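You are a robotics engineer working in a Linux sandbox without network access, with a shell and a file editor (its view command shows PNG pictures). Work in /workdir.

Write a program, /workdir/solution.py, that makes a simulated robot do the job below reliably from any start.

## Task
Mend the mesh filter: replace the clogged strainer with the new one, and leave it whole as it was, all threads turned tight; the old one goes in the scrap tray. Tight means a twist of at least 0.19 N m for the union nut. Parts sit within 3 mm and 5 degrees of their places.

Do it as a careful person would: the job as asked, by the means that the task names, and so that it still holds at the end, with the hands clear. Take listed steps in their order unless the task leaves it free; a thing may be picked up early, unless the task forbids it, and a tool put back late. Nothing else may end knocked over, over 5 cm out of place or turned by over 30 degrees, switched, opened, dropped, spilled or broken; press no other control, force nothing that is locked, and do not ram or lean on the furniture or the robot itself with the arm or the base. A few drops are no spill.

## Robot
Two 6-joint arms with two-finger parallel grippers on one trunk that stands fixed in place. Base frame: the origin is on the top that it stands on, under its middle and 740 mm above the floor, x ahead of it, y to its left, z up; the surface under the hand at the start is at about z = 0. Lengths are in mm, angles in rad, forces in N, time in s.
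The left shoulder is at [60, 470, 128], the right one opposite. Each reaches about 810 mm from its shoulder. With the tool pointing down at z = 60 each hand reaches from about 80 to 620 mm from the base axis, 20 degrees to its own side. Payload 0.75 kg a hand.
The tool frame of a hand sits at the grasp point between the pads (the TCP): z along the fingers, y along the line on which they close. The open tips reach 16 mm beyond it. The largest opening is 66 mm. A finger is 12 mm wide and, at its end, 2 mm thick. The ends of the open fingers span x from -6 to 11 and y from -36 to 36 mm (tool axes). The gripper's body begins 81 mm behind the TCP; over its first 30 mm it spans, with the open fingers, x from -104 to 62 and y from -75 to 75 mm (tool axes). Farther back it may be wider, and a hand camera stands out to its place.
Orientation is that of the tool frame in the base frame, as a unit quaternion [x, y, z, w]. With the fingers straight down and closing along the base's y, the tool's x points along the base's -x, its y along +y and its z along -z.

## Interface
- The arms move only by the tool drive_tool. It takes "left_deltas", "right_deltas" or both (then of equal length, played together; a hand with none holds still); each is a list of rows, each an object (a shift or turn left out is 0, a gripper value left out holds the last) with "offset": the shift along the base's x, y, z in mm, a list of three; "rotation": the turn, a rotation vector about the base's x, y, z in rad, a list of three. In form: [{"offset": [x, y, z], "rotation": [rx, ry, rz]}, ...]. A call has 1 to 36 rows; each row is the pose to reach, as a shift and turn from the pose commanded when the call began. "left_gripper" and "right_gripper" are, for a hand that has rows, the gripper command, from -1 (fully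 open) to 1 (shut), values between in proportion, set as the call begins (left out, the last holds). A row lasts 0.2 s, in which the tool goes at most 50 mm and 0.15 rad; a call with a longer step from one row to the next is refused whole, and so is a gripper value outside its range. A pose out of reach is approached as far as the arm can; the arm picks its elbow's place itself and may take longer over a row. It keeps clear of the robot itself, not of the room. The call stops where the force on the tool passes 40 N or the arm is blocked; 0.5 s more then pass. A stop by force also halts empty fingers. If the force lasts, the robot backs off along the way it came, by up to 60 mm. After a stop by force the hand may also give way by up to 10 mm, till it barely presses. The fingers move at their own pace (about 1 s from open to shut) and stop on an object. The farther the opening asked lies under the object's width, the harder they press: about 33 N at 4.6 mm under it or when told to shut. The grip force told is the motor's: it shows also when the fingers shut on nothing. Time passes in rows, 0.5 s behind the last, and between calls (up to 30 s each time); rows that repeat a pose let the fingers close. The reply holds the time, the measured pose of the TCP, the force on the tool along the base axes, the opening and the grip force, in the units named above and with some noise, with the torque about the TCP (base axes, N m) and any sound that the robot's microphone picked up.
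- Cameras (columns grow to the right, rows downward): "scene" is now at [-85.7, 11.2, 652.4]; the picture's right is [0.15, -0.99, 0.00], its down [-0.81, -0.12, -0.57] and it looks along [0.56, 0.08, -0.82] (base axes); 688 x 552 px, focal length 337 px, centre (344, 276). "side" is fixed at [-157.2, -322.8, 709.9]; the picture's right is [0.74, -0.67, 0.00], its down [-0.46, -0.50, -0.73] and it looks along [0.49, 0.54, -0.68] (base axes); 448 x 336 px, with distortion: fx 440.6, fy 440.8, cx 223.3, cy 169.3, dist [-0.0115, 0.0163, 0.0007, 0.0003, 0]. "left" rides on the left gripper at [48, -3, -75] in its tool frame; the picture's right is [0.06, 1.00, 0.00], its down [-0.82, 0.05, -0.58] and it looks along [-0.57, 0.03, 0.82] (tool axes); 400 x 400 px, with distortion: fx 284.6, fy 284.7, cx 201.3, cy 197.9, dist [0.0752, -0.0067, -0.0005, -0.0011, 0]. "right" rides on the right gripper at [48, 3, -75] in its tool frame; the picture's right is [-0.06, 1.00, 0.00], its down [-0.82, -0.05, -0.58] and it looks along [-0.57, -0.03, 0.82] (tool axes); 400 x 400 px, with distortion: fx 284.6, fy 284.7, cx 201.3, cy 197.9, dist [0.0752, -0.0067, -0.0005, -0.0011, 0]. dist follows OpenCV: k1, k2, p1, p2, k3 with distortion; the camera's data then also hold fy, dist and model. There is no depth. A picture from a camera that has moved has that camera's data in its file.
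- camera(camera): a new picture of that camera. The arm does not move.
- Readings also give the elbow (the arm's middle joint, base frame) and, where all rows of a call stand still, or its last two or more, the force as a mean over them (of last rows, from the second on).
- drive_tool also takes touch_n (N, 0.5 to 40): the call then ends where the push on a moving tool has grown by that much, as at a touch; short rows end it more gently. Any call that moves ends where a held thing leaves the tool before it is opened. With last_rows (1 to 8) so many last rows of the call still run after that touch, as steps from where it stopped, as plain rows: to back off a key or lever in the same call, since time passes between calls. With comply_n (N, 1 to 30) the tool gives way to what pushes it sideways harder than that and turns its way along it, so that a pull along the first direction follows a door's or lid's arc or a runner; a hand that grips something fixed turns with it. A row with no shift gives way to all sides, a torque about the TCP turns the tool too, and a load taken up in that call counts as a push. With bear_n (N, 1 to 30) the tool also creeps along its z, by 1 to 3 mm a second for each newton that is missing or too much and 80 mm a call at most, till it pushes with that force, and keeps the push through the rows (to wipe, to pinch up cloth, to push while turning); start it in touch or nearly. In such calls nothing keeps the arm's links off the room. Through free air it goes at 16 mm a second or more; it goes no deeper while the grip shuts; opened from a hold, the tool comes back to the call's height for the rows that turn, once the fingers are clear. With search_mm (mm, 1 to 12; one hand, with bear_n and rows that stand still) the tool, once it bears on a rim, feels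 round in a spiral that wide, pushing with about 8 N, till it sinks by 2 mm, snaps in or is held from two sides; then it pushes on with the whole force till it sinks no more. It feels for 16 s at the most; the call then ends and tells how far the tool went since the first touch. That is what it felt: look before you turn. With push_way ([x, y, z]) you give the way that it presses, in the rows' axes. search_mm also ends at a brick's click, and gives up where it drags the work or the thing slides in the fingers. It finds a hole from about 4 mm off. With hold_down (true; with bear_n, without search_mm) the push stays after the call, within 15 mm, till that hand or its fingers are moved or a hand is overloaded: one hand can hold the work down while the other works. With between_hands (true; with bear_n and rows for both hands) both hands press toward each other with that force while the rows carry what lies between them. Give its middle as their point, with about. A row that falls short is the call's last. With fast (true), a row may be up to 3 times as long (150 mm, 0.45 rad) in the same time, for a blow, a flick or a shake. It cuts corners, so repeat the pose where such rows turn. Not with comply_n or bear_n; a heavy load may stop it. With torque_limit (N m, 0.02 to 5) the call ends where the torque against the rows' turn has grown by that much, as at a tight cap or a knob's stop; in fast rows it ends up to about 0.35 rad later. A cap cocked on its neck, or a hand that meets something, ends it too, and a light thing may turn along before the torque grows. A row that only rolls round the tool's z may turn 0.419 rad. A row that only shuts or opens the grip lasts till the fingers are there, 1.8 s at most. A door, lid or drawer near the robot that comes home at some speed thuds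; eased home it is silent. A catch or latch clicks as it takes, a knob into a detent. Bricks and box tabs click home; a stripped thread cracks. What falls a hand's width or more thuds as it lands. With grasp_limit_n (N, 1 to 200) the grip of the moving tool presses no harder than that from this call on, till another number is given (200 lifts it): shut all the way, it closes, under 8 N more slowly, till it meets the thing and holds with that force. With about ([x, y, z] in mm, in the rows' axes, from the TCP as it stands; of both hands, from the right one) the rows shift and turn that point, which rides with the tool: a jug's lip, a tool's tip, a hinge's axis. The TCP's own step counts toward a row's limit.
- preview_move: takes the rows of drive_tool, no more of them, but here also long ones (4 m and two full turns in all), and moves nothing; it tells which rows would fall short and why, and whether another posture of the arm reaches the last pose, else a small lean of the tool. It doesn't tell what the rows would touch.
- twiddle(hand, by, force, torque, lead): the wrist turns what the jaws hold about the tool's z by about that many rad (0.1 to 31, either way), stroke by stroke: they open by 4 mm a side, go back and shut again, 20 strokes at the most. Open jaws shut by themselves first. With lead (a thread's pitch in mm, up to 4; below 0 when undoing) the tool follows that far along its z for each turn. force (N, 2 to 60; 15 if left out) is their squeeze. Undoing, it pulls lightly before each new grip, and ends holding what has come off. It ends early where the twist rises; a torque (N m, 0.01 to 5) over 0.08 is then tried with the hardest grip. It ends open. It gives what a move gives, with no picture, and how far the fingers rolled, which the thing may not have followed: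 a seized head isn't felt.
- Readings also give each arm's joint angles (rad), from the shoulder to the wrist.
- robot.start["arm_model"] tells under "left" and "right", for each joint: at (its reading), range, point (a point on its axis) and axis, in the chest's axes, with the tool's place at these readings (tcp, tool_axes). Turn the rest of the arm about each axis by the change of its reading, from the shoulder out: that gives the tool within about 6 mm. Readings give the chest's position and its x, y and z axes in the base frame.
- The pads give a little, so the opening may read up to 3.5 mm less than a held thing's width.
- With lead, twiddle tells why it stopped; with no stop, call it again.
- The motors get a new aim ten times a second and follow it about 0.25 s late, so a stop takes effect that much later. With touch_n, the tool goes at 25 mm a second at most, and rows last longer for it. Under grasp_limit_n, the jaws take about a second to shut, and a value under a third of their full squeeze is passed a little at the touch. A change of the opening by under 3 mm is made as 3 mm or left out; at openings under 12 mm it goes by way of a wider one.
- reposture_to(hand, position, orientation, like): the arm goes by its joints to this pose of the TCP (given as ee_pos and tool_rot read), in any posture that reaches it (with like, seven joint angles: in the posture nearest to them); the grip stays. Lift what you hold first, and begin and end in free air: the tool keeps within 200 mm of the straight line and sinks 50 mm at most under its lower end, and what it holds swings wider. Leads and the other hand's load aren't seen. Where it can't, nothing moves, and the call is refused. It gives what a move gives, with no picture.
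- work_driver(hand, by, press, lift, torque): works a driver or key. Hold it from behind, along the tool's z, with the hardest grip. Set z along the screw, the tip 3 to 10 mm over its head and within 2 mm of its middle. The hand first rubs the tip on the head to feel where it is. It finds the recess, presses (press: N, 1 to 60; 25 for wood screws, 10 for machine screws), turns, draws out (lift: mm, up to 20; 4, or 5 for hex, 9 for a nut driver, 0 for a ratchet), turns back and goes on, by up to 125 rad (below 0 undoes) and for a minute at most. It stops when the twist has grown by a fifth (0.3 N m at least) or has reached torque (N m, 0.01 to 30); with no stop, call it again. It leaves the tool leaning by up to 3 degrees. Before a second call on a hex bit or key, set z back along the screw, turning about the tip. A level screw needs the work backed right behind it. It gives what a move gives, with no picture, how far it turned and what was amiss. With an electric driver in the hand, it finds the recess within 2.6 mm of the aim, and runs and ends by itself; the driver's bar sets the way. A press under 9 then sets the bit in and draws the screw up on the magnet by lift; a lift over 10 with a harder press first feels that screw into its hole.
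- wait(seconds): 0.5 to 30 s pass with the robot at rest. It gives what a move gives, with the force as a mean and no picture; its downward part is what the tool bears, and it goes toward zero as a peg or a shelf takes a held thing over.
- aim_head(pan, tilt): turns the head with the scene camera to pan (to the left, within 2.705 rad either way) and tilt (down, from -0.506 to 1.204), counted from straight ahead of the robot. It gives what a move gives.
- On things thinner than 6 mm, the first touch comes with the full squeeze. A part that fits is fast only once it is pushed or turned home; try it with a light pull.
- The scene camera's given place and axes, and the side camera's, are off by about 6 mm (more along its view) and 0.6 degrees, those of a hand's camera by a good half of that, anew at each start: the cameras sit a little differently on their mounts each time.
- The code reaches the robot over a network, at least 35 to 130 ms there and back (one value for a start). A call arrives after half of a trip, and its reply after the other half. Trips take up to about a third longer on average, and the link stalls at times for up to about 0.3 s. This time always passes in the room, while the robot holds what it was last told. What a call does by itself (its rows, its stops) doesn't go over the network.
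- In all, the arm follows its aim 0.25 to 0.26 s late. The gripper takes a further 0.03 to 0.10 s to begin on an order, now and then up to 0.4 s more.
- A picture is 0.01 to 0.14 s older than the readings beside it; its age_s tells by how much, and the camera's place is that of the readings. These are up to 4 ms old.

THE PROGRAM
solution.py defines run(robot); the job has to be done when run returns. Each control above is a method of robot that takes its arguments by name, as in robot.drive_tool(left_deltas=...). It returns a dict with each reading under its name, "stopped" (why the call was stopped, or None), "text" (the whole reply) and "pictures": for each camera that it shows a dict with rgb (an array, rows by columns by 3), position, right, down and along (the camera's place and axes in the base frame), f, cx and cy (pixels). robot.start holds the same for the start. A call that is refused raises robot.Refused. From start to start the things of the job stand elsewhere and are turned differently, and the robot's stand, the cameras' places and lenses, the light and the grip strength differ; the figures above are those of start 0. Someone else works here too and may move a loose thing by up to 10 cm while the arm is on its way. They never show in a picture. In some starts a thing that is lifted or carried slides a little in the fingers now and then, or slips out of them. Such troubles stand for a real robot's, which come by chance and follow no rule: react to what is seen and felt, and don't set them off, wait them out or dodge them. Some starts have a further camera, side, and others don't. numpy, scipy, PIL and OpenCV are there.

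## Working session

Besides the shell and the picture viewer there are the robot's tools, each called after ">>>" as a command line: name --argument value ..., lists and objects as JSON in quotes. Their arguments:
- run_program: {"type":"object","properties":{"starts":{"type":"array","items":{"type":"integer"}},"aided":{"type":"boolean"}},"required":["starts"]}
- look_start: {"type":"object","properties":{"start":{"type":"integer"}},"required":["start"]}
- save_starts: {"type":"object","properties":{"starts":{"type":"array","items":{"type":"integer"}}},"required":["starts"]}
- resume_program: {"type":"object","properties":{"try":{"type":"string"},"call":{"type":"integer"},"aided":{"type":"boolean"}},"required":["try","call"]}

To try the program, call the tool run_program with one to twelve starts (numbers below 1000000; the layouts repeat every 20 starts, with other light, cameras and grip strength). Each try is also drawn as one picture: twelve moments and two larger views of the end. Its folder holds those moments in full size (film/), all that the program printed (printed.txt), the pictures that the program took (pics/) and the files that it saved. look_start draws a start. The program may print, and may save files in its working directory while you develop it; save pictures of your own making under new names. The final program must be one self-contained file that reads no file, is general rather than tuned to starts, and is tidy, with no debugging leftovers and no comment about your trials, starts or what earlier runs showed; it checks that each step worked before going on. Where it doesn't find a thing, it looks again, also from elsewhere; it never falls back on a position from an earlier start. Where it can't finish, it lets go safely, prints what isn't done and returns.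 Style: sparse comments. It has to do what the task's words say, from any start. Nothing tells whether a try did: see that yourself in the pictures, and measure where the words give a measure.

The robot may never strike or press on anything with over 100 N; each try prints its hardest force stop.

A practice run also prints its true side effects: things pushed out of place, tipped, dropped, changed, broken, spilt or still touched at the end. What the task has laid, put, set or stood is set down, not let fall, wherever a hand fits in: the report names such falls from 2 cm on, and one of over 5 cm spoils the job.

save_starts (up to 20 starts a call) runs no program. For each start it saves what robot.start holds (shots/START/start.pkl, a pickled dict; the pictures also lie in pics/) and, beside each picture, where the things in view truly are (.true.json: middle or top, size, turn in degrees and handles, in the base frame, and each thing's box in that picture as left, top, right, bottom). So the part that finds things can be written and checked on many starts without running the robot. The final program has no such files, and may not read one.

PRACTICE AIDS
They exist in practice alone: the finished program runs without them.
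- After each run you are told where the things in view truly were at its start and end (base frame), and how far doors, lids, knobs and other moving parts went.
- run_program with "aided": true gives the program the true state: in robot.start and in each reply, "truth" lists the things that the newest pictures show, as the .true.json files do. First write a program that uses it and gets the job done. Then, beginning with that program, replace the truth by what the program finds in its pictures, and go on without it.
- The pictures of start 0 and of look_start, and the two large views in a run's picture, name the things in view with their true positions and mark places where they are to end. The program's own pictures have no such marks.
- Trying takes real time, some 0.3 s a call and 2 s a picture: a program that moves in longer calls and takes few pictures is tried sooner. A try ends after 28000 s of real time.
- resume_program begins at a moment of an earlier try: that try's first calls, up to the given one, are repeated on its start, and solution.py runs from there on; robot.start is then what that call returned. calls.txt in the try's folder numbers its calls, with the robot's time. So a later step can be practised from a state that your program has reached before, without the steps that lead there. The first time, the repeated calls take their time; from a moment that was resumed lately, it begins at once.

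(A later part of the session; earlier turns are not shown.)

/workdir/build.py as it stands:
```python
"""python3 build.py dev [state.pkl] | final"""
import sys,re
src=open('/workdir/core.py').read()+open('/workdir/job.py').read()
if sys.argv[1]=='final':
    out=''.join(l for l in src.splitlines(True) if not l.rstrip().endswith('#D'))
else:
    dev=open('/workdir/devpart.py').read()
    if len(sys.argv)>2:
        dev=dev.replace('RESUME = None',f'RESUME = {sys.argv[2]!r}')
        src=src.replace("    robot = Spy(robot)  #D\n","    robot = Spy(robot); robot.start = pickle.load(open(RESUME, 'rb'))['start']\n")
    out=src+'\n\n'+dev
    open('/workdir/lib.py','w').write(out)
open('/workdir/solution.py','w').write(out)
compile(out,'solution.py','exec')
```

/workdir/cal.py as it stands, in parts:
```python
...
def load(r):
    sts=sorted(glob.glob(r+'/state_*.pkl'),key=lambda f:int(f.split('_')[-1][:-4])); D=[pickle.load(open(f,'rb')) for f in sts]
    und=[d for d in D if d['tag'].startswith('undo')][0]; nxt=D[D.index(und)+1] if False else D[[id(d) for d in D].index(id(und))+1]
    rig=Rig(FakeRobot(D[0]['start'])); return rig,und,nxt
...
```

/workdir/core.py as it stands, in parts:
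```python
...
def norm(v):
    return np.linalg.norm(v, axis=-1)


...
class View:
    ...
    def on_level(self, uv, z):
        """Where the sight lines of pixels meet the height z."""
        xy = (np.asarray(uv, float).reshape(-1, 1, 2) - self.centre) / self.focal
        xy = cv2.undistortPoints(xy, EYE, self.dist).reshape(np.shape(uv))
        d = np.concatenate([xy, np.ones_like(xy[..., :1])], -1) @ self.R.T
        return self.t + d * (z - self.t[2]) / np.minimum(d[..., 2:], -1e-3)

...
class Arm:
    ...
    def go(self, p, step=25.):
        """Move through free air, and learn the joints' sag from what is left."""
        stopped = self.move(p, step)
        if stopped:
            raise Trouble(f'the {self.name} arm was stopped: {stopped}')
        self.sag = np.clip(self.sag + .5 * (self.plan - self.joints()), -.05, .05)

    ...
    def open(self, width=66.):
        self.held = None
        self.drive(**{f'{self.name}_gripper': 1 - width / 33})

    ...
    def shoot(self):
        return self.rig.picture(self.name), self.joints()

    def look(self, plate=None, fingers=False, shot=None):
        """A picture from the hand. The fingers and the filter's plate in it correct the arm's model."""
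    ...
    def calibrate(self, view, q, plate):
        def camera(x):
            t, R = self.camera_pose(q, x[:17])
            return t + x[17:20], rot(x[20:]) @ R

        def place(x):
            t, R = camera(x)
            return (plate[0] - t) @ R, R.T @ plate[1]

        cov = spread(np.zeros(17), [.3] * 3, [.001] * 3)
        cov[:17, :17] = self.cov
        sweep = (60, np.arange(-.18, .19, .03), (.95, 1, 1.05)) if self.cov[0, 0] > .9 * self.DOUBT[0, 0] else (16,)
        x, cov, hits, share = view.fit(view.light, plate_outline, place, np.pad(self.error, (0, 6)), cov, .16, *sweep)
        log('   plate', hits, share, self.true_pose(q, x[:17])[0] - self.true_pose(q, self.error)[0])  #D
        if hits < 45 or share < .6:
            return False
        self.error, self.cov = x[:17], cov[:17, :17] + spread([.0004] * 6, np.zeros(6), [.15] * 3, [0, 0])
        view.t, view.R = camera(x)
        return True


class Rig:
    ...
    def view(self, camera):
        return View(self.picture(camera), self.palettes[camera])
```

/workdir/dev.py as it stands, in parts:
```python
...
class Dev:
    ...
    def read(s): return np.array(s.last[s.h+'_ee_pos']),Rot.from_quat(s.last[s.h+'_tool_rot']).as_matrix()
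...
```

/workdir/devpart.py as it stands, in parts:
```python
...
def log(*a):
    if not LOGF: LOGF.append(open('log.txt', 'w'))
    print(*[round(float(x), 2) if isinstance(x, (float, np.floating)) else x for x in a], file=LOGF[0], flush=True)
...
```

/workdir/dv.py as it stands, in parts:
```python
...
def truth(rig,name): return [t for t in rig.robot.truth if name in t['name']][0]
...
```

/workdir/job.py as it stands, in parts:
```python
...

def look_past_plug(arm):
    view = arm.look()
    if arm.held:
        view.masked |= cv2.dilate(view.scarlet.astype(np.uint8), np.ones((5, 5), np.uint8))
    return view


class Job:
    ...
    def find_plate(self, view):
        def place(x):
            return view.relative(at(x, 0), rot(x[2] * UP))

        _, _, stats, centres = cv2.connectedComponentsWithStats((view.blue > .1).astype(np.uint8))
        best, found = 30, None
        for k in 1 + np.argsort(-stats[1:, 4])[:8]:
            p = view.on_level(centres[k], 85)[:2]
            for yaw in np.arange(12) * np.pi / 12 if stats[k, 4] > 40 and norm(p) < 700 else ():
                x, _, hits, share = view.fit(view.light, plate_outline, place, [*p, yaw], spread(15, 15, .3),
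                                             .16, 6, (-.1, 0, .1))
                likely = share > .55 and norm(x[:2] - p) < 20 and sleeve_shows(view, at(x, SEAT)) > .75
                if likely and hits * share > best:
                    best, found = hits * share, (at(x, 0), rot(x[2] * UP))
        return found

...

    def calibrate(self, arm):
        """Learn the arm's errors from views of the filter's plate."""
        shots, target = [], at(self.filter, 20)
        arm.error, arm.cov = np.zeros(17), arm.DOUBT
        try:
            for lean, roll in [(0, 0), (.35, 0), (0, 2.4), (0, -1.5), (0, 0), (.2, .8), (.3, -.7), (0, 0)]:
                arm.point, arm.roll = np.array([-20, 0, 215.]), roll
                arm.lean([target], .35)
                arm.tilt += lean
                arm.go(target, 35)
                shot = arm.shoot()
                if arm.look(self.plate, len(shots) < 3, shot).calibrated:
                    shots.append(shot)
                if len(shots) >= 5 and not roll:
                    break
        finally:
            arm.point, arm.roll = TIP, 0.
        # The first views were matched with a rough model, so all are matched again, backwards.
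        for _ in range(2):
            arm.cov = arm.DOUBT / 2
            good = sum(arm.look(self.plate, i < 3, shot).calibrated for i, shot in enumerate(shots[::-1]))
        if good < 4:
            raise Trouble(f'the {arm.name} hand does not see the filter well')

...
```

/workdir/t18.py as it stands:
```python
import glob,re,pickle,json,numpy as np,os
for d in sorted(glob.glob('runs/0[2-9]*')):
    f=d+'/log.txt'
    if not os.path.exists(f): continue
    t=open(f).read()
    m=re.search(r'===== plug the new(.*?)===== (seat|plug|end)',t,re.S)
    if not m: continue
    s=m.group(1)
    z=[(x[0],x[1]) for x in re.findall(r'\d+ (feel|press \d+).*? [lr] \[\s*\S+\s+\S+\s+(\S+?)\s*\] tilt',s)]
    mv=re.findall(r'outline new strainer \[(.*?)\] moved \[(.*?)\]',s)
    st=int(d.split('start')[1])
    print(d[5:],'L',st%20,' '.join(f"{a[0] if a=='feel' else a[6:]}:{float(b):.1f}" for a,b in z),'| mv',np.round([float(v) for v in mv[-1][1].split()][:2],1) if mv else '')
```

```bash
cd /workdir && python3 - <<'E'
s=open('core.py').read()
s=s.replace("""        sweep = (60, np.arange(-.18, .19, .03), (.95, 1, 1.05)) if self.cov[0, 0] > .9 * self.DOUBT[0, 0] else (16,)
""","""        rough = self.cov[0, 0] > .9 * self.DOUBT[0, 0]
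        sweep = (60, np.arange(-.18, .19, .03), (.95, 1, 1.05)) if rough else (16,)
""")
s=s.replace("        if hits < 45 or share < .6:\n","        if hits < 45 or share < (.75 if rough else .6):\n")
open('core.py','w').write(s)
s=open('job.py').read()
s=s.replace('''def look_past_plug(arm):
''','''def blue_things(view):
    """Where the blue patches are if they are the sleeve on the filter, the largest first."""
    _, _, stats, centres = cv2.connectedComponentsWithStats((view.blue > .1).astype(np.uint8))
    return [view.on_level(centres[k], 85)[:2] for k in 1 + np.argsort(-stats[1:, 4])[:8] if stats[k, 4] > 40]


def look_past_plug(arm):
''')
s=s.replace('''        _, _, stats, centres = cv2.connectedComponentsWithStats((view.blue > .1).astype(np.uint8))
        best, found = 30, None
        for k in 1 + np.argsort(-stats[1:, 4])[:8]:
            p = view.on_level(centres[k], 85)[:2]
            for yaw in np.arange(12) * np.pi / 12 if stats[k, 4] > 40 and norm(p) < 700 else ():
''','''        best, found = 30, None
        for p in blue_things(view):
            for yaw in np.arange(12) * np.pi / 12 if norm(p) < 700 else ():
''')
s=s.replace('''                arm.go(target, 35)
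                shot = arm.shoot()
''','''                arm.go(target, 35)
                if not shots and 'bowl' not in self.taken:
                    self.aim_at_sleeve(arm, target)
                shot = arm.shoot()
''')
s=s.replace('''    def calibrate(self, arm):
        """Learn''','''    def aim_at_sleeve(self, arm, target):
        """Take a first guess at the arm's error from where the hand sees the sleeve, and aim again."""
        for p in blue_things(arm.look()):
            log('   sleeve', target[:2] - p)  #D
            if norm(target[:2] - p) < 65:
                arm.error[12:14] += target[:2] - p
                arm.go(target)
                return

    def calibrate(self, arm):
        """Learn''')
open('job.py','w').write(s)
E
python3 build.py dev; sed -n '/def calibrate(self, arm)/,/def over_filter/p' job.py; grep -n "taken = " job.py
```

```text
    def calibrate(self, arm):
        """Learn the arm's errors from views of the filter's plate."""
        shots, target = [], at(self.filter, 20)
        arm.error, arm.cov = np.zeros(17), arm.DOUBT
        try:
            for lean, roll in [(0, 0), (.35, 0), (0, 2.4), (0, -1.5), (0, 0), (.2, .8), (.3, -.7), (0, 0)]:
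                arm.point, arm.roll = np.array([-20, 0, 215.]), roll
                arm.lean([target], .35)
                arm.tilt += lean
                arm.go(target, 35)
                if not shots and 'bowl' not in self.taken:
                    self.aim_at_sleeve(arm, target)
                shot = arm.shoot()
                if arm.look(self.plate, len(shots) < 3, shot).calibrated:
                    shots.append(shot)
                if len(shots) >= 5 and not roll:
                    break
        finally:
            arm.point, arm.roll = TIP, 0.
        # The first views were matched with a rough model, so all are matched again, backwards.
        for _ in range(2):
            arm.cov = arm.DOUBT / 2
            good = sum(arm.look(self.plate, i < 3, shot).calibrated for i, shot in enumerate(shots[::-1]))
        if good < 4:
            raise Trouble(f'the {arm.name} hand does not see the filter well')

    def over_filter(self, arm, height):
45:        self.taken = {}  # where loose things were last seen, and the room they take
383:        self.taken = {'tray': (tray, 90), 'strainer': (strainer, 45)}
```

>>> run_program --starts '[1011,1031,1044,1050,1058,1041,1042,1047,1048,1053,1056,1065]' --aided true

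```text
start 1011: the program ran to its end; ended at 573 s after 366 calls; force stops 0; side effects: none; picture: runs/041_start1011/film.png
truly, at the start (base frame, mm): new strainer middle [418.0, -204.0, 31.0], turned -58.0 degrees; swirl plug middle [330.0, 50.0, 117.0], turned -90.0 degrees; filter bowl middle [330.0, 50.0, 103.0], turned -90.0 degrees; light guard sleeve middle [330.0, 50.0, 99.0], turned -90.0 degrees; union nut middle [330.0, 50.0, 57.0], turned -90.0 degrees; sieve scrap top [208.0, 317.0, 4.0], turned -123.0 degrees; scrap tray middle [208.0, 317.0, 15.0], turned -123.0 degrees; filter leaflet middle [562.0, 61.0, 133.0], turned -88.0 degrees
truly, at the end (base frame, mm): new strainer middle [330.0, 50.0, 81.0], turned -34.0 degrees; swirl plug middle [330.0, 50.0, 117.0], turned -83.0 degrees; filter bowl middle [330.0, 49.0, 103.0], turned -134.0 degrees; light guard sleeve middle [330.0, 50.0, 99.0], turned -168.0 degrees; union nut middle [330.0, 50.0, 57.0], turned -173.0 degrees; clogged strainer middle [208.0, 312.0, 17.0], turned 44.0 degrees; sieve scrap top [208.0, 317.0, 4.0], turned -123.0 degrees; scrap tray middle [208.0, 317.0, 15.0], turned -123.0 degrees

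start 1031: the program ran to its end; ended at 508 s after 324 calls; force stops 0; side effects: none; picture: runs/041_start1031/film.png
truly, at the start (base frame, mm): new strainer middle [418.0, -203.0, 31.0], turned -58.0 degrees; swirl plug middle [330.0, 50.0, 117.0], turned -90.0 degrees; filter bowl middle [330.0, 50.0, 103.0], turned -90.0 degrees; light guard sleeve middle [330.0, 50.0, 99.0], turned -90.0 degrees; union nut middle [330.0, 50.0, 57.0], turned -90.0 degrees; sieve scrap top [208.0, 317.0, 4.0], turned -123.0 degrees; filter leaflet middle [561.0, 61.0, 133.0], turned -88.0 degrees; scrap tray middle [208.0, 317.0, 15.0], turned -123.0 degrees
truly, at the end (base frame, mm): new strainer middle [330.0, 50.0, 81.0], turned -31.0 degrees; swirl plug middle [330.0, 49.0, 117.0], turned -87.0 degrees; filter bowl middle [330.0, 50.0, 103.0], turned -80.0 degrees; light guard sleeve middle [330.0, 50.0, 99.0], turned 171.0 degrees; union nut middle [330.0, 50.0, 57.0], turned 170.0 degrees; clogged strainer middle [212.0, 310.0, 17.0], turned 45.0 degrees; sieve scrap top [208.0, 317.0, 4.0], turned -123.0 degrees; scrap tray middle [208.0, 317.0, 15.0], turned -123.0 degrees; filter leaflet middle [561.0, 61.0, 133.0], turned -88.0 degrees

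start 1044: the program ran to its end; ended at 526 s after 320 calls; force stops 0; side effects: none; picture: runs/041_start1044/film.png
truly, at the start (base frame, mm): new strainer middle [411.0, -202.0, 31.0], turned 175.0 degrees; swirl plug middle [330.0, 0.0, 117.0], turned -90.0 degrees; filter bowl middle [330.0, 0.0, 103.0], turned -90.0 degrees; light guard sleeve middle [330.0, 0.0, 99.0], turned -90.0 degrees; union nut middle [330.0, 0.0, 57.0], turned -90.0 degrees; sieve scrap top [266.0, 201.0, 4.0], turned -110.0 degrees; scrap tray middle [266.0, 201.0, 15.0], turned -110.0 degrees; filter leaflet middle [557.0, 110.0, 133.0], turned -76.0 degrees
truly, at the end (base frame, mm): new strainer middle [330.0, 0.0, 81.0], turned -162.0 degrees; swirl plug middle [330.0, 0.0, 117.0], turned -87.0 degrees; filter bowl middle [329.0, 0.0, 103.0], turned -69.0 degrees; light guard sleeve middle [330.0, 0.0, 99.0], turned 176.0 degrees; union nut middle [330.0, 0.0, 57.0], turned 174.0 degrees; clogged strainer middle [265.0, 196.0, 17.0], turned 37.0 degrees; sieve scrap top [266.0, 201.0, 4.0], turned -110.0 degrees; scrap tray middle [266.0, 201.0, 15.0], turned -110.0 degrees; filter leaflet middle [557.0, 110.0, 133.0], turned -76.0 degrees

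start 1050: the program ran to its end; ended at 503 s after 318 calls; force stops 0; side effects: none; picture: runs/041_start1050/film.png
truly, at the start (base frame, mm): new strainer middle [406.0, -282.0, 31.0], turned 105.0 degrees; swirl plug middle [330.0, -50.0, 117.0], turned -90.0 degrees; filter bowl middle [330.0, -50.0, 103.0], turned -90.0 degrees; light guard sleeve middle [330.0, -50.0, 99.0], turned -90.0 degrees; union nut middle [330.0, -50.0, 57.0], turned -90.0 degrees; sieve scrap top [367.0, 175.0, 4.0], turned -93.0 degrees; scrap tray middle [367.0, 175.0, 15.0], turned -93.0 degrees; filter leaflet middle [584.0, -58.0, 133.0], turned -100.0 degrees
truly, at the end (base frame, mm): new strainer middle [330.0, -50.0, 81.0], turned 133.0 degrees; swirl plug middle [329.0, -51.0, 117.0], turned -90.0 degrees; filter bowl middle [330.0, -50.0, 103.0], turned -83.0 degrees; light guard sleeve middle [330.0, -50.0, 99.0], turned 169.0 degrees; union nut middle [330.0, -50.0, 57.0], turned 167.0 degrees; clogged strainer middle [365.0, 174.0, 17.0], turned 46.0 degrees; sieve scrap top [367.0, 175.0, 4.0], turned -93.0 degrees; scrap tray middle [367.0, 175.0, 15.0], turned -93.0 degrees

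start 1058: the program ran to its end; ended at 523 s after 324 calls; force stops 0; side effects: none; picture: runs/041_start1058/film.png
truly, at the start (base frame, mm): new strainer middle [315.0, -85.0, 31.0], turned -152.0 degrees; swirl plug middle [330.0, 50.0, 117.0], turned -90.0 degrees; filter bowl middle [330.0, 50.0, 103.0], turned -90.0 degrees; light guard sleeve middle [330.0, 50.0, 99.0], turned -90.0 degrees; union nut middle [330.0, 50.0, 57.0], turned -90.0 degrees; sieve scrap top [403.0, 301.0, 4.0], turned -91.0 degrees; scrap tray middle [403.0, 301.0, 15.0], turned -91.0 degrees; filter leaflet middle [562.0, -46.0, 133.0], turned -100.0 degrees
truly, at the end (base frame, mm): new strainer middle [330.0, 50.0, 81.0], turned -145.0 degrees; swirl plug middle [330.0, 50.0, 117.0], turned -87.0 degrees; filter bowl middle [330.0, 50.0, 103.0], turned 168.0 degrees; light guard sleeve middle [330.0, 50.0, 99.0], turned -153.0 degrees; union nut middle [330.0, 50.0, 57.0], turned -157.0 degrees; clogged strainer middle [396.0, 288.0, 17.0], turned -117.0 degrees; sieve scrap top [403.0, 301.0, 4.0], turned -91.0 degrees; scrap tray middle [403.0, 301.0, 15.0], turned -91.0 degrees

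start 1041: the program ran to its end; ended at 484 s after 308 calls; force stops 0; side effects: none; picture: runs/041_start1041/film.png
truly, at the start (base frame, mm): new strainer middle [191.0, -180.0, 31.0], turned 148.0 degrees; swirl plug middle [280.0, -100.0, 117.0], turned -90.0 degrees; filter bowl middle [280.0, -100.0, 103.0], turned -90.0 degrees; light guard sleeve middle [280.0, -100.0, 99.0], turned -90.0 degrees; union nut middle [280.0, -100.0, 57.0], turned -90.0 degrees; sieve scrap top [256.0, 201.0, 4.0], turned -101.0 degrees; filter leaflet middle [446.0, -183.0, 133.0], turned -91.0 degrees; scrap tray middle [256.0, 201.0, 15.0], turned -101.0 degrees
truly, at the end (base frame, mm): new strainer middle [280.0, -100.0, 81.0], turned 141.0 degrees; swirl plug middle [279.0, -100.0, 117.0], turned -91.0 degrees; filter bowl middle [280.0, -100.0, 103.0], turned -60.0 degrees; light guard sleeve middle [280.0, -100.0, 99.0], turned 179.0 degrees; union nut middle [280.0, -100.0, 57.0], turned 174.0 degrees; clogged strainer middle [261.0, 201.0, 17.0], turned -145.0 degrees; sieve scrap top [258.0, 202.0, 4.0], turned -101.0 degrees; filter leaflet middle [446.0, -183.0, 133.0], turned -91.0 degrees; scrap tray middle [258.0, 202.0, 15.0], turned -101.0 degrees

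start 1042: the program ran to its end; ended at 506 s after 322 calls; force stops 0; side effects: none; picture: runs/041_start1042/film.png
truly, at the start (base frame, mm): new strainer middle [261.0, -160.0, 31.0], turned 100.0 degrees; swirl plug middle [330.0, 0.0, 117.0], turned -90.0 degrees; filter bowl middle [330.0, 0.0, 103.0], turned -90.0 degrees; light guard sleeve middle [330.0, 0.0, 99.0], turned -90.0 degrees; union nut middle [330.0, 0.0, 57.0], turned -90.0 degrees; sieve scrap top [361.0, 263.0, 4.0], turned -64.0 degrees; scrap tray middle [361.0, 263.0, 15.0], turned -64.0 degrees; filter leaflet middle [605.0, -9.0, 133.0], turned -96.0 degrees
truly, at the end (base frame, mm): new strainer middle [330.0, 0.0, 81.0], turned 104.0 degrees; swirl plug middle [330.0, -1.0, 117.0], turned -89.0 degrees; filter bowl middle [330.0, 0.0, 103.0], turned -73.0 degrees; light guard sleeve middle [330.0, 0.0, 99.0], turned -158.0 degrees; union nut middle [330.0, 0.0, 57.0], turned -158.0 degrees; clogged strainer middle [355.0, 256.0, 16.0], turned 54.0 degrees; sieve scrap top [361.0, 263.0, 4.0], turned -64.0 degrees; scrap tray middle [361.0, 263.0, 15.0], turned -64.0 degrees

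start 1047: the program ran to its end; ended at 505 s after 326 calls; force stops 1, the hardest at 40 N; side effects: none; picture: runs/041_start1047/film.png
truly, at the start (base frame, mm): new strainer middle [245.0, -249.0, 31.0], turned -36.0 degrees; swirl plug middle [230.0, 0.0, 117.0], turned -90.0 degrees; filter bowl middle [230.0, 0.0, 103.0], turned -90.0 degrees; light guard sleeve middle [230.0, 0.0, 99.0], turned -90.0 degrees; union nut middle [230.0, 0.0, 57.0], turned -90.0 degrees; sieve scrap top [120.0, 250.0, 4.0], turned -61.0 degrees; filter leaflet middle [442.0, -103.0, 133.0], turned -77.0 degrees; scrap tray middle [120.0, 250.0, 15.0], turned -61.0 degrees
truly, at the end (base frame, mm): new strainer middle [230.0, 0.0, 81.0], turned -15.0 degrees; swirl plug middle [229.0, 0.0, 117.0], turned -103.0 degrees; filter bowl middle [230.0, -1.0, 103.0], turned -64.0 degrees; light guard sleeve middle [230.0, 0.0, 99.0], turned -176.0 degrees; union nut middle [230.0, 0.0, 57.0], turned 178.0 degrees; clogged strainer middle [118.0, 242.0, 17.0], turned 17.0 degrees; sieve scrap top [120.0, 250.0, 4.0], turned -61.0 degrees; scrap tray middle [120.0, 250.0, 15.0], turned -61.0 degrees; filter leaflet middle [442.0, -103.0, 133.0], turned -77.0 degrees

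start 1048: the program ran to its end; ended at 494 s after 315 calls; force stops 0; side effects: none; picture: runs/041_start1048/film.png
truly, at the start (base frame, mm): new strainer middle [261.0, -362.0, 31.0], turned 15.0 degrees; swirl plug middle [280.0, -150.0, 117.0], turned -90.0 degrees; filter bowl middle [280.0, -150.0, 103.0], turned -90.0 degrees; light guard sleeve middle [280.0, -150.0, 99.0], turned -90.0 degrees; union nut middle [280.0, -150.0, 57.0], turned -90.0 degrees; sieve scrap top [202.0, 108.0, 4.0], turned -87.0 degrees; filter leaflet middle [523.0, -76.0, 133.0], turned -109.0 degrees
truly, at the end (base frame, mm): new strainer middle [280.0, -150.0, 81.0], turned 41.0 degrees; swirl plug middle [280.0, -151.0, 117.0], turned -91.0 degrees; filter bowl middle [280.0, -150.0, 103.0], turned -79.0 degrees; light guard sleeve middle [280.0, -150.0, 99.0], turned -173.0 degrees; union nut middle [280.0, -150.0, 57.0], turned -169.0 degrees; clogged strainer middle [201.0, 108.0, 17.0], turned 24.0 degrees; sieve scrap top [200.0, 107.0, 4.0], turned -87.0 degrees; scrap tray middle [200.0, 107.0, 15.0], turned -87.0 degrees; filter leaflet middle [523.0, -76.0, 133.0], turned -109.0 degrees

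start 1053: the program ran to its end; ended at 498 s after 305 calls; force stops 0; side effects: none; picture: runs/041_start1053/film.png
truly, at the start (base frame, mm): new strainer middle [267.0, -240.0, 31.0], turned -95.0 degrees; swirl plug middle [230.0, -100.0, 117.0], turned -90.0 degrees; filter bowl middle [230.0, -100.0, 103.0], turned -90.0 degrees; light guard sleeve middle [230.0, -100.0, 99.0], turned -90.0 degrees; union nut middle [230.0, -100.0, 57.0], turned -90.0 degrees; sieve scrap top [270.0, 171.0, 4.0], turned -94.0 degrees; filter leaflet middle [484.0, -211.0, 133.0], turned -75.0 degrees; scrap tray middle [270.0, 171.0, 15.0], turned -94.0 degrees
truly, at the end (base frame, mm): new strainer middle [230.0, -100.0, 81.0], turned -75.0 degrees; swirl plug middle [230.0, -100.0, 117.0], turned -86.0 degrees; filter bowl middle [230.0, -100.0, 103.0], turned -119.0 degrees; light guard sleeve middle [230.0, -100.0, 99.0], turned -160.0 degrees; union nut middle [230.0, -100.0, 57.0], turned -161.0 degrees; clogged strainer middle [269.0, 167.0, 17.0], turned -148.0 degrees; sieve scrap top [270.0, 171.0, 4.0], turned -94.0 degrees; filter leaflet middle [484.0, -211.0, 133.0], turned -75.0 degrees; scrap tray middle [270.0, 171.0, 15.0], turned -94.0 degrees

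start 1056: the program ran to its end; ended at 474 s after 306 calls; force stops 0; side effects: none; picture: runs/041_start1056/film.png
truly, at the start (base frame, mm): new strainer middle [324.0, -217.0, 31.0], turned 100.0 degrees; swirl plug middle [330.0, -100.0, 117.0], turned -90.0 degrees; filter bowl middle [330.0, -100.0, 103.0], turned -90.0 degrees; light guard sleeve middle [330.0, -100.0, 99.0], turned -90.0 degrees; union nut middle [330.0, -100.0, 57.0], turned -90.0 degrees; sieve scrap top [187.0, 87.0, 4.0], turned -56.0 degrees; scrap tray middle [187.0, 87.0, 15.0], turned -56.0 degrees; filter leaflet middle [573.0, -162.0, 133.0], turned -88.0 degrees
truly, at the end (base frame, mm): new strainer middle [330.0, -100.0, 81.0], turned 110.0 degrees; swirl plug middle [330.0, -101.0, 117.0], turned -91.0 degrees; filter bowl middle [330.0, -101.0, 103.0], turned -28.0 degrees; light guard sleeve middle [330.0, -100.0, 99.0], turned -164.0 degrees; union nut middle [330.0, -100.0, 57.0], turned -172.0 degrees; clogged strainer middle [181.0, 86.0, 17.0], turned 16.0 degrees; sieve scrap top [187.0, 87.0, 4.0], turned -56.0 degrees; filter leaflet middle [573.0, -162.0, 133.0], turned -88.0 degrees; scrap tray middle [187.0, 87.0, 15.0], turned -56.0 degrees

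start 1065: the program ran to its end; ended at 499 s after 326 calls; force stops 0; side effects: none; picture: runs/041_start1065/film.png
truly, at the start (base frame, mm): new strainer middle [62.0, -125.0, 31.0], turned -17.0 degrees; swirl plug middle [230.0, -100.0, 117.0], turned -90.0 degrees; filter bowl middle [230.0, -100.0, 103.0], turned -90.0 degrees; light guard sleeve middle [230.0, -100.0, 99.0], turned -90.0 degrees; union nut middle [230.0, -100.0, 57.0], turned -90.0 degrees; sieve scrap top [104.0, 156.0, 4.0], turned -58.0 degrees; filter leaflet middle [403.0, -31.0, 133.0], turned -88.0 degrees
truly, at the end (base frame, mm): new strainer middle [230.0, -100.0, 81.0], turned -43.0 degrees; swirl plug middle [230.0, -100.0, 117.0], turned -81.0 degrees; filter bowl middle [230.0, -100.0, 103.0], turned -32.0 degrees; light guard sleeve middle [230.0, -100.0, 99.0], turned -158.0 degrees; union nut middle [230.0, -100.0, 57.0], turned -161.0 degrees; clogged strainer middle [109.0, 149.0, 16.0], turned -174.0 degrees; sieve scrap top [104.0, 156.0, 4.0], turned -58.0 degrees; scrap tray middle [104.0, 156.0, 15.0], turned -58.0 degrees; filter leaflet middle [403.0, -31.0, 133.0], turned -88.0 degrees
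```

```bash
cd /workdir && python3 t18.py | grep '^041' | cut -c1-220; echo; awk '/===== find/,/===== undo/' runs/041_start1011/log.txt | grep -v fingers | cut -c1-110 | head -75; grep -B8 -A5 'passed its limit' runs/041_start1047/log.txt | cut -c1-150; grep -h '   sleeve' runs/041*/log.txt | tr '\n' ' '; grep -c . runs/041_*/printed.txt | tr '\n' ' '
```

```text
041_start1011 L 11 2:66.0 2:63.8 2:61.7 2:60.5 2:60.4 5:60.3 f:58.7 6:58.2 10:55.6 15:53.5 19:52.2 22:52.0 0:52.4 | mv [1.2 0.4]
041_start1031 L 11 2:63.5 2:60.0 2:59.8 5:59.7 f:57.9 6:57.4 10:54.1 15:52.4 19:51.3 22:51.1 0:51.3 | mv [1.9 1.4]
041_start1041 L 1 2:61.7 2:61.9 5:61.6 f:58.2 6:57.3 10:55.4 15:53.7 19:53.5 22:53.5 0:53.4 | mv [0.2 0.4]
041_start1042 L 2 2:63.9 2:62.2 2:62.9 5:62.5 f:60.1 6:58.1 10:56.6 15:54.8 19:54.5 22:54.3 0:54.4 | mv [0.3 0.6]
041_start1044 L 4 2:66.0 2:63.8 2:62.0 2:60.8 2:61.0 5:60.8 f:58.9 6:58.2 10:56.0 15:53.9 19:52.6 22:52.1 0:52.8 | mv [0.4 0.6]
041_start1047 L 7 2:61.0 2:61.4 5:61.1 f:58.1 6:55.6 10:53.7 15:53.4 19:53.1 22:53.1 0:53.5 | mv [0.6 0.6]
041_start1048 L 8 2:64.0 2:62.3 2:62.5 5:62.4 f:59.9 6:58.1 10:56.7 15:54.7 19:54.1 22:54.0 0:54.0 | mv [0.4 0.1]
041_start1050 L 10 2:65.9 2:63.5 2:60.8 2:60.6 5:60.5 f:58.5 6:57.2 10:55.6 15:54.8 19:52.9 22:52.6 0:52.4 | mv [0.9 0.4]
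041_start1053 L 13 2:61.9 2:62.1 5:61.5 f:58.9 6:56.5 10:55.2 15:54.2 19:53.7 22:53.6 0:53.8 | mv [0.3 0.3]
041_start1056 L 16 2:61.6 2:61.9 5:61.6 f:58.1 6:56.1 10:54.3 15:53.8 19:53.6 22:53.5 0:53.6 | mv [0.5 0.3]
041_start1058 L 18 2:63.1 2:62.1 5:61.7 f:60.1 6:59.4 10:56.5 15:55.1 19:54.0 22:53.9 0:53.6 | mv [0.2 0.2]
041_start1065 L 5 2:64.4 2:62.6 2:62.5 5:62.2 f:59.7 6:57.2 10:55.8 15:54.6 19:54.3 22:54.3 0:54.6 | mv [0.1 0.4]

===== find the parts call 0 time 0.0 real 0
search filter (array([354.96,  49.98,   0.  ]), array([[ 1.,  0.,  0.],
       [-0.,  1.,  0.],
       [ 0.,  0.,  1.]]))
   tray [231.94 316.49   0.  ] 1.0
search tray [231.94 316.49   0.  ]
   strainer [ 444.96 -206.02    0.  ] 1.0
search new strainer [ 444.96 -206.02    0.  ]
   sleeve [ 12.04 -21.66]
   plate 91 0.95 [16.66 10.62 -5.97]
   plate 76 0.86 [1.67 3.67 0.07]
   plate 93 0.97 [-1.81  0.59 -0.88]
   plate 111 0.96 [0.46 0.49 0.85]
   plate 97 0.94 [ 0.49 -0.27 -0.41]
   plate 97 0.94 [ 1.03 -0.39 -0.19]
   plate 110 0.96 [-0.14  0.82  0.91]
   plate 93 0.96 [ 0.06 -0.36 -0.24]
   plate 76 0.86 [-2.42  0.59 -0.1 ]
   plate 90 0.94 [ 0.41 -0.28 -0.17]
   plate 96 0.94 [ 0.97 -0.47 -0.13]
   plate 110 0.96 [-0.2   0.82  0.91]
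   plate 93 0.96 [ 0.08 -0.37 -0.23]
   plate 76 0.86 [-2.61  0.59 -0.18]
   plate 90 0.94 [ 0.42 -0.27 -0.14]
   sleeve [32.48  7.91]
   plate 92 0.95 [-1.66 -7.81 -3.87]
   plate 80 0.86 [-0.67  0.41 -0.33]
   plate 115 0.94 [-0.6  -0.41  0.44]
   plate 91 0.97 [-0.03  0.28  0.02]
   plate 92 0.91 [ 0.25 -0.03 -0.12]
   plate 92 0.91 [ 0.28 -0.36 -0.08]
   plate 90 0.97 [-0.27  0.92 -0.17]
   plate 115 0.94 [-0.19 -0.22  0.21]
   plate 80 0.86 [-0.75 -0.43  0.22]
   plate 92 0.95 [ 0.22 -0.08 -0.11]
   plate 92 0.91 [ 0.23 -0.22 -0.01]
   plate 90 0.97 [-0.26  0.93 -0.17]
   plate 115 0.94 [-0.19 -0.23  0.22]
   plate 80 0.86 [-0.81 -0.43  0.21]
   plate 92 0.95 [ 0.23 -0.07 -0.11]
===== undo the union nut call 32 time 62.8 real 45
      rehearse [ 0.59  0.11 -0.71]
      rehearse [ 0.75 -0.48 -0.23]
      rehearse [-0.27 -0.41  0.64]
181 feel [0. 0. 0.] r [ 255.76 -240.69   58.12] tilt [-0.01 -0.  ] F [ 0.3 -1.   6.8] Tz -0.03 w 12.6
182 press 6 r [ 255.24 -240.81   55.58] tilt [-0. -0.] F [ 1.1  1.7 13. ] Tz 0.02 w 12.6
183 press 10 r [ 254.99 -241.12   53.66] tilt [-0.01  0.01] F [ 0.2 -1.  16.6] Tz -0.05 w 12.6
184 press 15 r [ 255.15 -240.99   53.36] tilt [-0.01  0.01] F [-0.5 -1.2 28.5] Tz -0.03 w 12.6
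185 press 19 r [ 255.15 -241.     53.11] tilt [-0.    0.01] F [ 3.7  2.1 31.9] Tz -0.05 w 12.6
   # 186 drive_tool stopped in row 2 (right hand): the force on the tool passed its limit at 40 N (the readings are from after the stop); the commande
186 press 22 r [ 255.16 -241.     53.11] tilt [-0.    0.01] F [-1.3 -0.6  0. ] Tz -0.01 w 12.6
187 press 0 r [ 256.79 -239.69   53.52] tilt [0.01 0.  ] F [ 0.3 -0.8  3.4] Tz -0.05 w 12.6
===== seat the new strainer call 189 time 299.0 real 367
   outline plugged strainer [ 257.38 -239.68   -0.42] moved [1.83 1.08 0.45] 52 0.96
      rehearse [-0.6  -2.11 -0.51]
   sleeve [ 12.04 -21.66]    sleeve [32.48  7.91]    sleeve [ -5.05 -25.22]    sleeve [3.73 9.18]    sleeve [-2.27 -8.27]    sleeve [-1.25 15.77]    sleeve [4.96 9.75]    sleeve [22.41 12.02]    sleeve [-0.65  1.24]    sleeve [ -0.15 -16.28]    sleeve [13.84  9.86]    sleeve [ 3.44 11.11]    sleeve [-2.6  -7.37]    sleeve [10.42 -0.09]    sleeve [12.55 16.6 ]    sleeve [ 4.28 10.75]    sleeve [-12.43 -16.68]    sleeve [  2.55 -29.39]    sleeve [-5.3  18.63]    sleeve [ 7.72 -2.71]    sleeve [-1.3  12.08]    sleeve [-12.05  -9.31]    sleeve [ 5.99 11.93]    sleeve [22.59  2.08] runs/041_start1011/printed.txt:0 runs/041_start1031/printed.txt:0 runs/041_start1041/printed.txt:0 runs/041_start1042/printed.txt:0 runs/041_start1044/printed.txt:0 runs/041_start1047/printed.txt:0 runs/041_start1048/printed.txt:0 runs/041_start1050/printed.txt:0 runs/041_start1053/printed.txt:0 runs/041_start1056/printed.txt:0 runs/041_start1058/printed.txt:0 runs/041_start1065/printed.txt:0 
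```

```bash
cd /workdir && grep ===== runs/041_start1011/log.txt; awk '/===== put the bowl/,/===== tighten/' runs/041_start1011/log.txt | cut -c1-150; for d in runs/04[01]*; do echo $d $(grep -c feel $d/log.txt) $(grep '^turned' $d/log.txt) $(grep twist $d/log.txt | tail -2 | awk '{print $2}'); done
```

```text
===== find the parts call 0 time 0.0 real 0
===== undo the union nut call 32 time 62.8 real 45
===== set the bowl aside call 71 time 141.1 real 185
===== take out the clogged strainer and pull its plug call 101 time 182.4 real 235
===== lay the clogged strainer in the tray call 141 time 256.7 real 298
===== plug the new strainer call 155 time 276.1 real 318
===== seat the new strainer call 190 time 317.6 real 356
===== put the bowl back call 226 time 370.2 real 404
===== tighten the union nut call 274 time 432.8 real 504
===== end call 366 time 573.3 real 704
===== put the bowl back call 226 time 370.2 real 404
   bowl on filter 0.0
   bowl [259.96 168.98   0.  ] 1.0 1.0
search bowl [259.96 168.98   0.  ]
   bowl on filter 0.0
   bowl [265.24 170.66   0.  ] 1.0 1.0
   outline bowl [264.79 171.39   0.  ] moved [-0.45  0.72  0.  ] 43 0.93
   outline bowl [264.84 171.19   0.  ] moved [ 0.06 -0.2   0.  ] 42 0.91
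      rehearse [-1.93  1.    0.48]
      rehearse [ 0.67 -0.39 -0.43]
240 touch [264.84 171.19  92.75] l [263.37 172.45  91.99] tilt [-0. -0.] F [-0.3  0.1  6.2] Tz 0.01 w 19.2
241 pinch l [263.87 172.53  92.4 ] tilt [0. 0.] F [-2.6  3.6  6.2] Tz -0.05 w 12.5
246 follow bowl foot [ 2.44 -0.76 -1.04] tilt [ 0.52 -0.43] 62 0.69 w 12.5
      rehearse [-1.77  1.33  2.88]
      rehearse [-1.2  -0.42  0.15]
      rehearse [-0.87  0.63 -0.44]
      rehearse [-0.51  0.39  0.39]
255 feel [0. 0. 0.] l [354.83  50.69 111.95] tilt [-0.    0.01] F [  7.6 -10.9   3.9] Tz -0.04 w 12.5
256 press 6 l [354.24  54.31 102.55] tilt [-0.02  0.01] F [  7.4 -10.3   2.8] Tz -0.02 w 12.5
259 follow bowl foot [ 0.99  0.31 -0.22] tilt [ 0.33 -0.51] 56 0.62 w 12.5
      rehearse [-2.86  1.45 -1.8 ]
      rehearse [-0.28  0.03  3.11]
      rehearse [-0.34  0.02  1.42]
      rehearse [ 0.74  0.04 -0.79]
268 feel [0. 0. 0.] l [354.25  50.72  53.11] tilt [-0.  0.] F [ 0.2 -2.   2.4] Tz -0.01 w 12.7
269 press 6 l [355.4   50.63  48.66] tilt [0.   0.01] F [ 2.1 -2.7  7.7] Tz -0.02 w 12.7
270 press 8 l [356.32  50.25  48.16] tilt [0. 0.] F [ 4.3 -6.7 17.3] Tz -0.03 w 12.7
271 press 0 l [356.62  49.24  48.24] tilt [0.01 0.  ] F [ 4.7 -5.3 10.4] Tz -0.04 w 12.7
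      true filter bowl [330.0, 50.0, 103.0] yaw -131.0 tilt 0 [50.0, 156.0]
      true light guard sleeve [329.0, 50.0, 105.0] yaw -176.0 tilt 0 [72.0, 138.0]
      true union nut [330.0, 50.0, 63.0] yaw -171.0 tilt 0 [54.0, 72.0]
===== tighten the union nut call 274 time 432.8 real 504
runs/040_start1003 4 turned 19.38 0.39 0.46
runs/040_start1004 4 turned 19.25 0.38 0.42
runs/040_start1010 6 turned 19.03 0.36 0.41
runs/040_start1011 4 turned 19.35 0.41 0.5
runs/040_start1019 4 turned 18.84 0.39 0.4
runs/040_start1020 4 turned 19.18 0.41 0.46
runs/040_start1026 4 turned 19.41 0.38 0.61
runs/040_start1035 4 turned 18.93 0.4 0.42
runs/040_start1037 4 turned 19.12 0.38 0.4
runs/040_start1038 7 turned 18.76 0.38 0.42
runs/040_start1057 4 turned 19.52 0.39 0.46
runs/040_start1091 4 turned 18.75 0.43 0.42
runs/041_start1011 4 turned 19.25 0.37 0.51
runs/041_start1031 4 turned 19.25 0.37 0.41
runs/041_start1041 4 turned 19.23 0.36 0.41
runs/041_start1042 4 turned 18.66 0.39 0.43
runs/041_start1044 4 turned 19.2 0.42 0.48
runs/041_start1047 4 turned 19.26 0.37 0.38
runs/041_start1048 4 turned 18.98 0.38 0.41
runs/041_start1050 4 turned 19.26 0.37 0.38
runs/041_start1053 4 turned 18.95 0.53 0.73
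runs/041_start1056 4 turned 19.25 0.37 0.4
runs/041_start1058 4 turned 19.02 0.35 0.39
runs/041_start1065 6 turned 18.91 0.45 0.4
```

```bash
cd /workdir && awk '/===== tighten/,/===== end/' runs/041_start1011/log.txt | cut -c1-130 | sed 's/tilt \[[^]]*\]//' | head -120
```

```text
===== tighten the union nut call 274 time 432.8 real 504
   plate 55 1.0 [0.01 0.01 0.1 ]
284 press 6 l [354.57  50.05  80.67]  F [-0.6 -1.4  2. ] Tz 0.05 w 65.8
   twist 0.03 -2.15 65.8
   twist 0.02 -2.11 65.8
   twist -0.01 -2.06 65.8
   twist -0.01 -2.0 65.8
289 nut l [356.76  50.95  77.36]  F [ 5.2 -7.1  3.7] Tz -0.11 w 57.6
290 turned l [355.25  49.25  77.48]  F [-0.6  1.4  1. ] Tz 0.1 w 57.6
293 nut l [356.96  51.26  77.72]  F [ 5.  -5.8  3.2] Tz -0.04 w 57.4
294 turned l [355.63  49.67  77.28]  F [ 1.1 -3.4  1. ] Tz 0.15 w 56.6
297 nut l [356.46  50.56  77.35]  F [ 2.3 -4.9  1.3] Tz -0.03 w 56.6
298 turned l [355.41  49.38  77.25]  F [ 0.1 -1.4 -1.2] Tz 0.2 w 56.6
301 nut l [356.78  51.03  77.75]  F [ 5.1 -6.6  2.8] Tz -0.01 w 56.9
302 turned l [354.91  49.28  77.46]  F [ 1.1 -1.7  1.4] Tz 0.13 w 56.4
305 nut l [357.36  51.55  77.88]  F [-0.6  0.2  1.1] Tz -0.03 w 56.6
   # 306 drive_tool stopped in row 29 (left hand): the torque grew by the amount asked; the commanded pose is now the measured one
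306 turned l [357.87  52.47  77.96]  F [ 0.8  2.  -0.2] Tz -0.13 w 56.4
312 press 6 l [355.06  49.77  80.39]  F [ 0.5 -1.9  3.4] Tz 0.01 w 66.0
313 press 8 l [356.23  49.16  76.72]  F [ 4.1 -4.2 12.5] Tz 0.03 w 66.0
314 nut l [355.75  49.15  76.81]  F [ 2.1 -4.1 12. ] Tz -0.02 w 56.9
   twist 0.06 0.04 56.9
   twist 0.07 0.09 56.9
319 nut l [355.76  49.14  76.93]  F [ 3.6 -7.2 13.1] Tz -0.08 w 57.4
   # 320 drive_tool stopped in row 3 (left hand): the torque grew by the amount asked; the commanded pose is now the measured one
320 turned l [355.95  49.65  77.02]  F [-1.7  4.6 -0.8] Tz -0.08 w 56.6
326 press 6 l [356.24  49.98  79.07]  F [-0.6  0.6  2.4] Tz 0.04 w 66.0
327 press 8 l [357.6   48.64  76.89]  F [ 5.6 -7.6 12.2] Tz -0.03 w 66.0
328 nut l [356.52  48.33  76.98]  F [ 4.7 -9.1 14.3] Tz -0.01 w 56.9
   twist 0.06 0.03 56.9
   twist 0.04 0.08 56.9
333 nut l [355.64  48.96  76.83]  F [ 0.3 -1.1 10.4] Tz -0.05 w 57.1
   # 334 drive_tool stopped in row 3 (left hand): the torque grew by the amount asked; the commanded pose is now the measured one
334 turned l [355.73  49.15  77.01]  F [-2.5  4.7 -2. ] Tz -0.09 w 57.4
340 press 6 l [354.99  50.57  79.61]  F [-2.1  3.6  0.8] Tz 0.03 w 66.0
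341 press 8 l [356.55  49.84  76.94]  F [ 1.3 -2.3  8.8] Tz 0.01 w 66.0
342 nut l [356.13  48.85  76.81]  F [ 1.8 -2.1 10.1] Tz -0.04 w 57.1
   twist 0.06 0.03 57.1
   twist 0.09 0.09 56.9
347 nut l [355.58  49.43  76.94]  F [-0.3  0.1  8.7] Tz -0.05 w 57.1
   # 348 drive_tool stopped in row 3 (left hand): the torque grew by the amount asked; the commanded pose is now the measured one
348 turned l [355.84  49.55  76.82]  F [-1.1  2.7 -1. ] Tz -0.1 w 57.4
354 press 6 l [355.77  51.07  79.03]  F [-1.1  1.6  1.2] Tz 0.04 w 66.0
355 press 8 l [356.53  49.94  77.22]  F [ 1.8 -3.  10. ] Tz -0.01 w 66.0
356 nut l [355.54  49.25  77.2 ]  F [ 1.7 -3.3 12.2] Tz -0.15 w 57.1
   twist 0.06 0.04 56.9
   twist 0.37 0.06 56.9
   twist 0.51 0.06 56.9
turned 19.25
   plate 40 0.98 [0.01 0.05 0.01]
   outline bowl [355.71  50.01  47.49] moved [ 0.75  0.02 -2.51] 38 0.83
      true filter bowl [330.0, 49.0, 103.0] yaw -134.0 tilt 0 [50.0, 156.0]
      true light guard sleeve [330.0, 50.0, 99.0] yaw -168.0 tilt 0 [66.0, 132.0]
      true union nut [330.0, 50.0, 57.0] yaw -173.0 tilt 0 [48.0, 66.0]
===== end call 366 time 573.3 real 704
```

```bash
cd /workdir && python3 - <<'E'
import pickle
T=pickle.load(open('runs/041_start1011/truth.pkl','rb'))
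for t in T:
    if 302<=t[0]<=362:
        n=[x for x in t[3] if 'nut' in x['name']]
        print(t[0],t[1][:5],t[2],t[6],[(x['centre'],x['yaw']) for x in n])
E
```

```text
302 drive 485.5 56.4 [([330.0, 50.0, 58.0], -2.0)]
303 drive 486.5 66.0 [([330.0, 50.0, 58.0], -2.0)]
304 drive 489.3 66.0 [([330.0, 50.0, 58.0], -2.0)]
305 drive 490.9 56.6 [([330.0, 50.0, 58.0], 2.0)]
306 drive 498.4 56.4 [([330.0, 50.0, 57.0], -167.0)]
307 drive 499.2 66.0 [([330.0, 50.0, 57.0], -167.0)]
308 drive 500.4 66.0 [([330.0, 50.0, 57.0], -167.0)]
309 drive 501.6 66.0 [([330.0, 50.0, 57.0], -167.0)]
310 repos 502.4 66.0 [([330.0, 50.0, 57.0], -167.0)]
311 drive 504.0 66.0 [([330.0, 50.0, 57.0], -167.0)]
312 drive 505.0 66.0 [([330.0, 50.0, 57.0], -167.0)]
313 drive 506.2 66.0 [([330.0, 50.0, 57.0], -167.0)]
314 drive 507.4 56.9 [([330.0, 50.0, 57.0], -167.0)]
315 drive 508.6 56.9 [([330.0, 50.0, 57.0], -169.0)]
316 drive 509.8 56.9 [([330.0, 50.0, 57.0], -172.0)]
317 drive 510.8 66.0 [([330.0, 50.0, 57.0], -172.0)]
318 drive 512.6 66.0 [([330.0, 50.0, 57.0], -171.0)]
319 drive 514.0 57.4 [([330.0, 50.0, 57.0], -171.0)]
320 drive 515.1 56.6 [([330.0, 50.0, 57.0], -166.0)]
321 drive 516.1 66.0 [([330.0, 50.0, 57.0], -166.0)]
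322 drive 517.7 66.0 [([330.0, 50.0, 57.0], -166.0)]
323 drive 518.9 66.0 [([330.0, 50.0, 57.0], -166.0)]
324 repos 519.8 66.0 [([330.0, 50.0, 57.0], -166.0)]
325 drive 521.4 66.0 [([330.0, 50.0, 57.0], -166.0)]
326 drive 522.4 66.0 [([330.0, 50.0, 57.0], -166.0)]
327 drive 523.6 66.0 [([330.0, 50.0, 57.0], -166.0)]
328 drive 524.6 56.9 [([330.0, 50.0, 57.0], -166.0)]
329 drive 525.8 56.9 [([330.0, 50.0, 57.0], -169.0)]
330 drive 527.0 56.9 [([330.0, 50.0, 57.0], -171.0)]
331 drive 528.0 66.0 [([330.0, 50.0, 57.0], -172.0)]
332 drive 530.0 66.0 [([330.0, 50.0, 57.0], -172.0)]
333 drive 531.8 57.1 [([330.0, 50.0, 57.0], -172.0)]
334 drive 532.9 57.4 [([330.0, 50.0, 57.0], -168.0)]
335 drive 533.9 66.0 [([330.0, 50.0, 57.0], -168.0)]
336 drive 535.5 66.0 [([330.0, 50.0, 57.0], -168.0)]
337 drive 536.7 66.0 [([330.0, 50.0, 57.0], -168.0)]
338 repos 537.5 66.0 [([330.0, 50.0, 57.0], -168.0)]
339 drive 539.1 66.0 [([330.0, 50.0, 57.0], -168.0)]
340 drive 540.1 66.0 [([330.0, 50.0, 57.0], -168.0)]
341 drive 541.3 66.0 [([330.0, 50.0, 57.0], -168.0)]
342 drive 542.5 57.1 [([330.0, 50.0, 57.0], -168.0)]
343 drive 543.7 57.1 [([330.0, 50.0, 57.0], -170.0)]
344 drive 544.9 56.9 [([330.0, 50.0, 57.0], -173.0)]
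345 drive 545.9 66.0 [([330.0, 50.0, 57.0], -173.0)]
346 drive 547.7 66.0 [([330.0, 50.0, 57.0], -172.0)]
347 drive 548.9 57.1 [([330.0, 50.0, 57.0], -172.0)]
348 drive 550.0 57.4 [([330.0, 50.0, 57.0], -169.0)]
349 drive 551.1 66.0 [([330.0, 50.0, 57.0], -169.0)]
350 drive 552.7 66.0 [([330.0, 50.0, 57.0], -169.0)]
351 drive 553.9 66.0 [([330.0, 50.0, 57.0], -169.0)]
352 repos 554.8 66.0 [([330.0, 50.0, 57.0], -169.0)]
353 drive 556.4 66.0 [([330.0, 50.0, 57.0], -169.0)]
354 drive 557.4 66.0 [([330.0, 50.0, 57.0], -169.0)]
355 drive 558.6 66.0 [([330.0, 50.0, 57.0], -169.0)]
356 drive 559.8 57.1 [([330.0, 50.0, 57.0], -169.0)]
357 drive 560.9 56.9 [([330.0, 50.0, 57.0], -171.0)]
358 drive 562.1 56.9 [([330.0, 50.0, 57.0], -173.0)]
359 drive 563.3 56.9 [([330.0, 50.0, 57.0], -173.0)]
360 drive 564.3 66.0 [([330.0, 50.0, 57.0], -173.0)]
361 drive 567.0 66.0 [([330.0, 50.0, 57.0], -173.0)]
362 drive 567.7 66.0 [([330.0, 50.0, 57.0], -173.0)]
```

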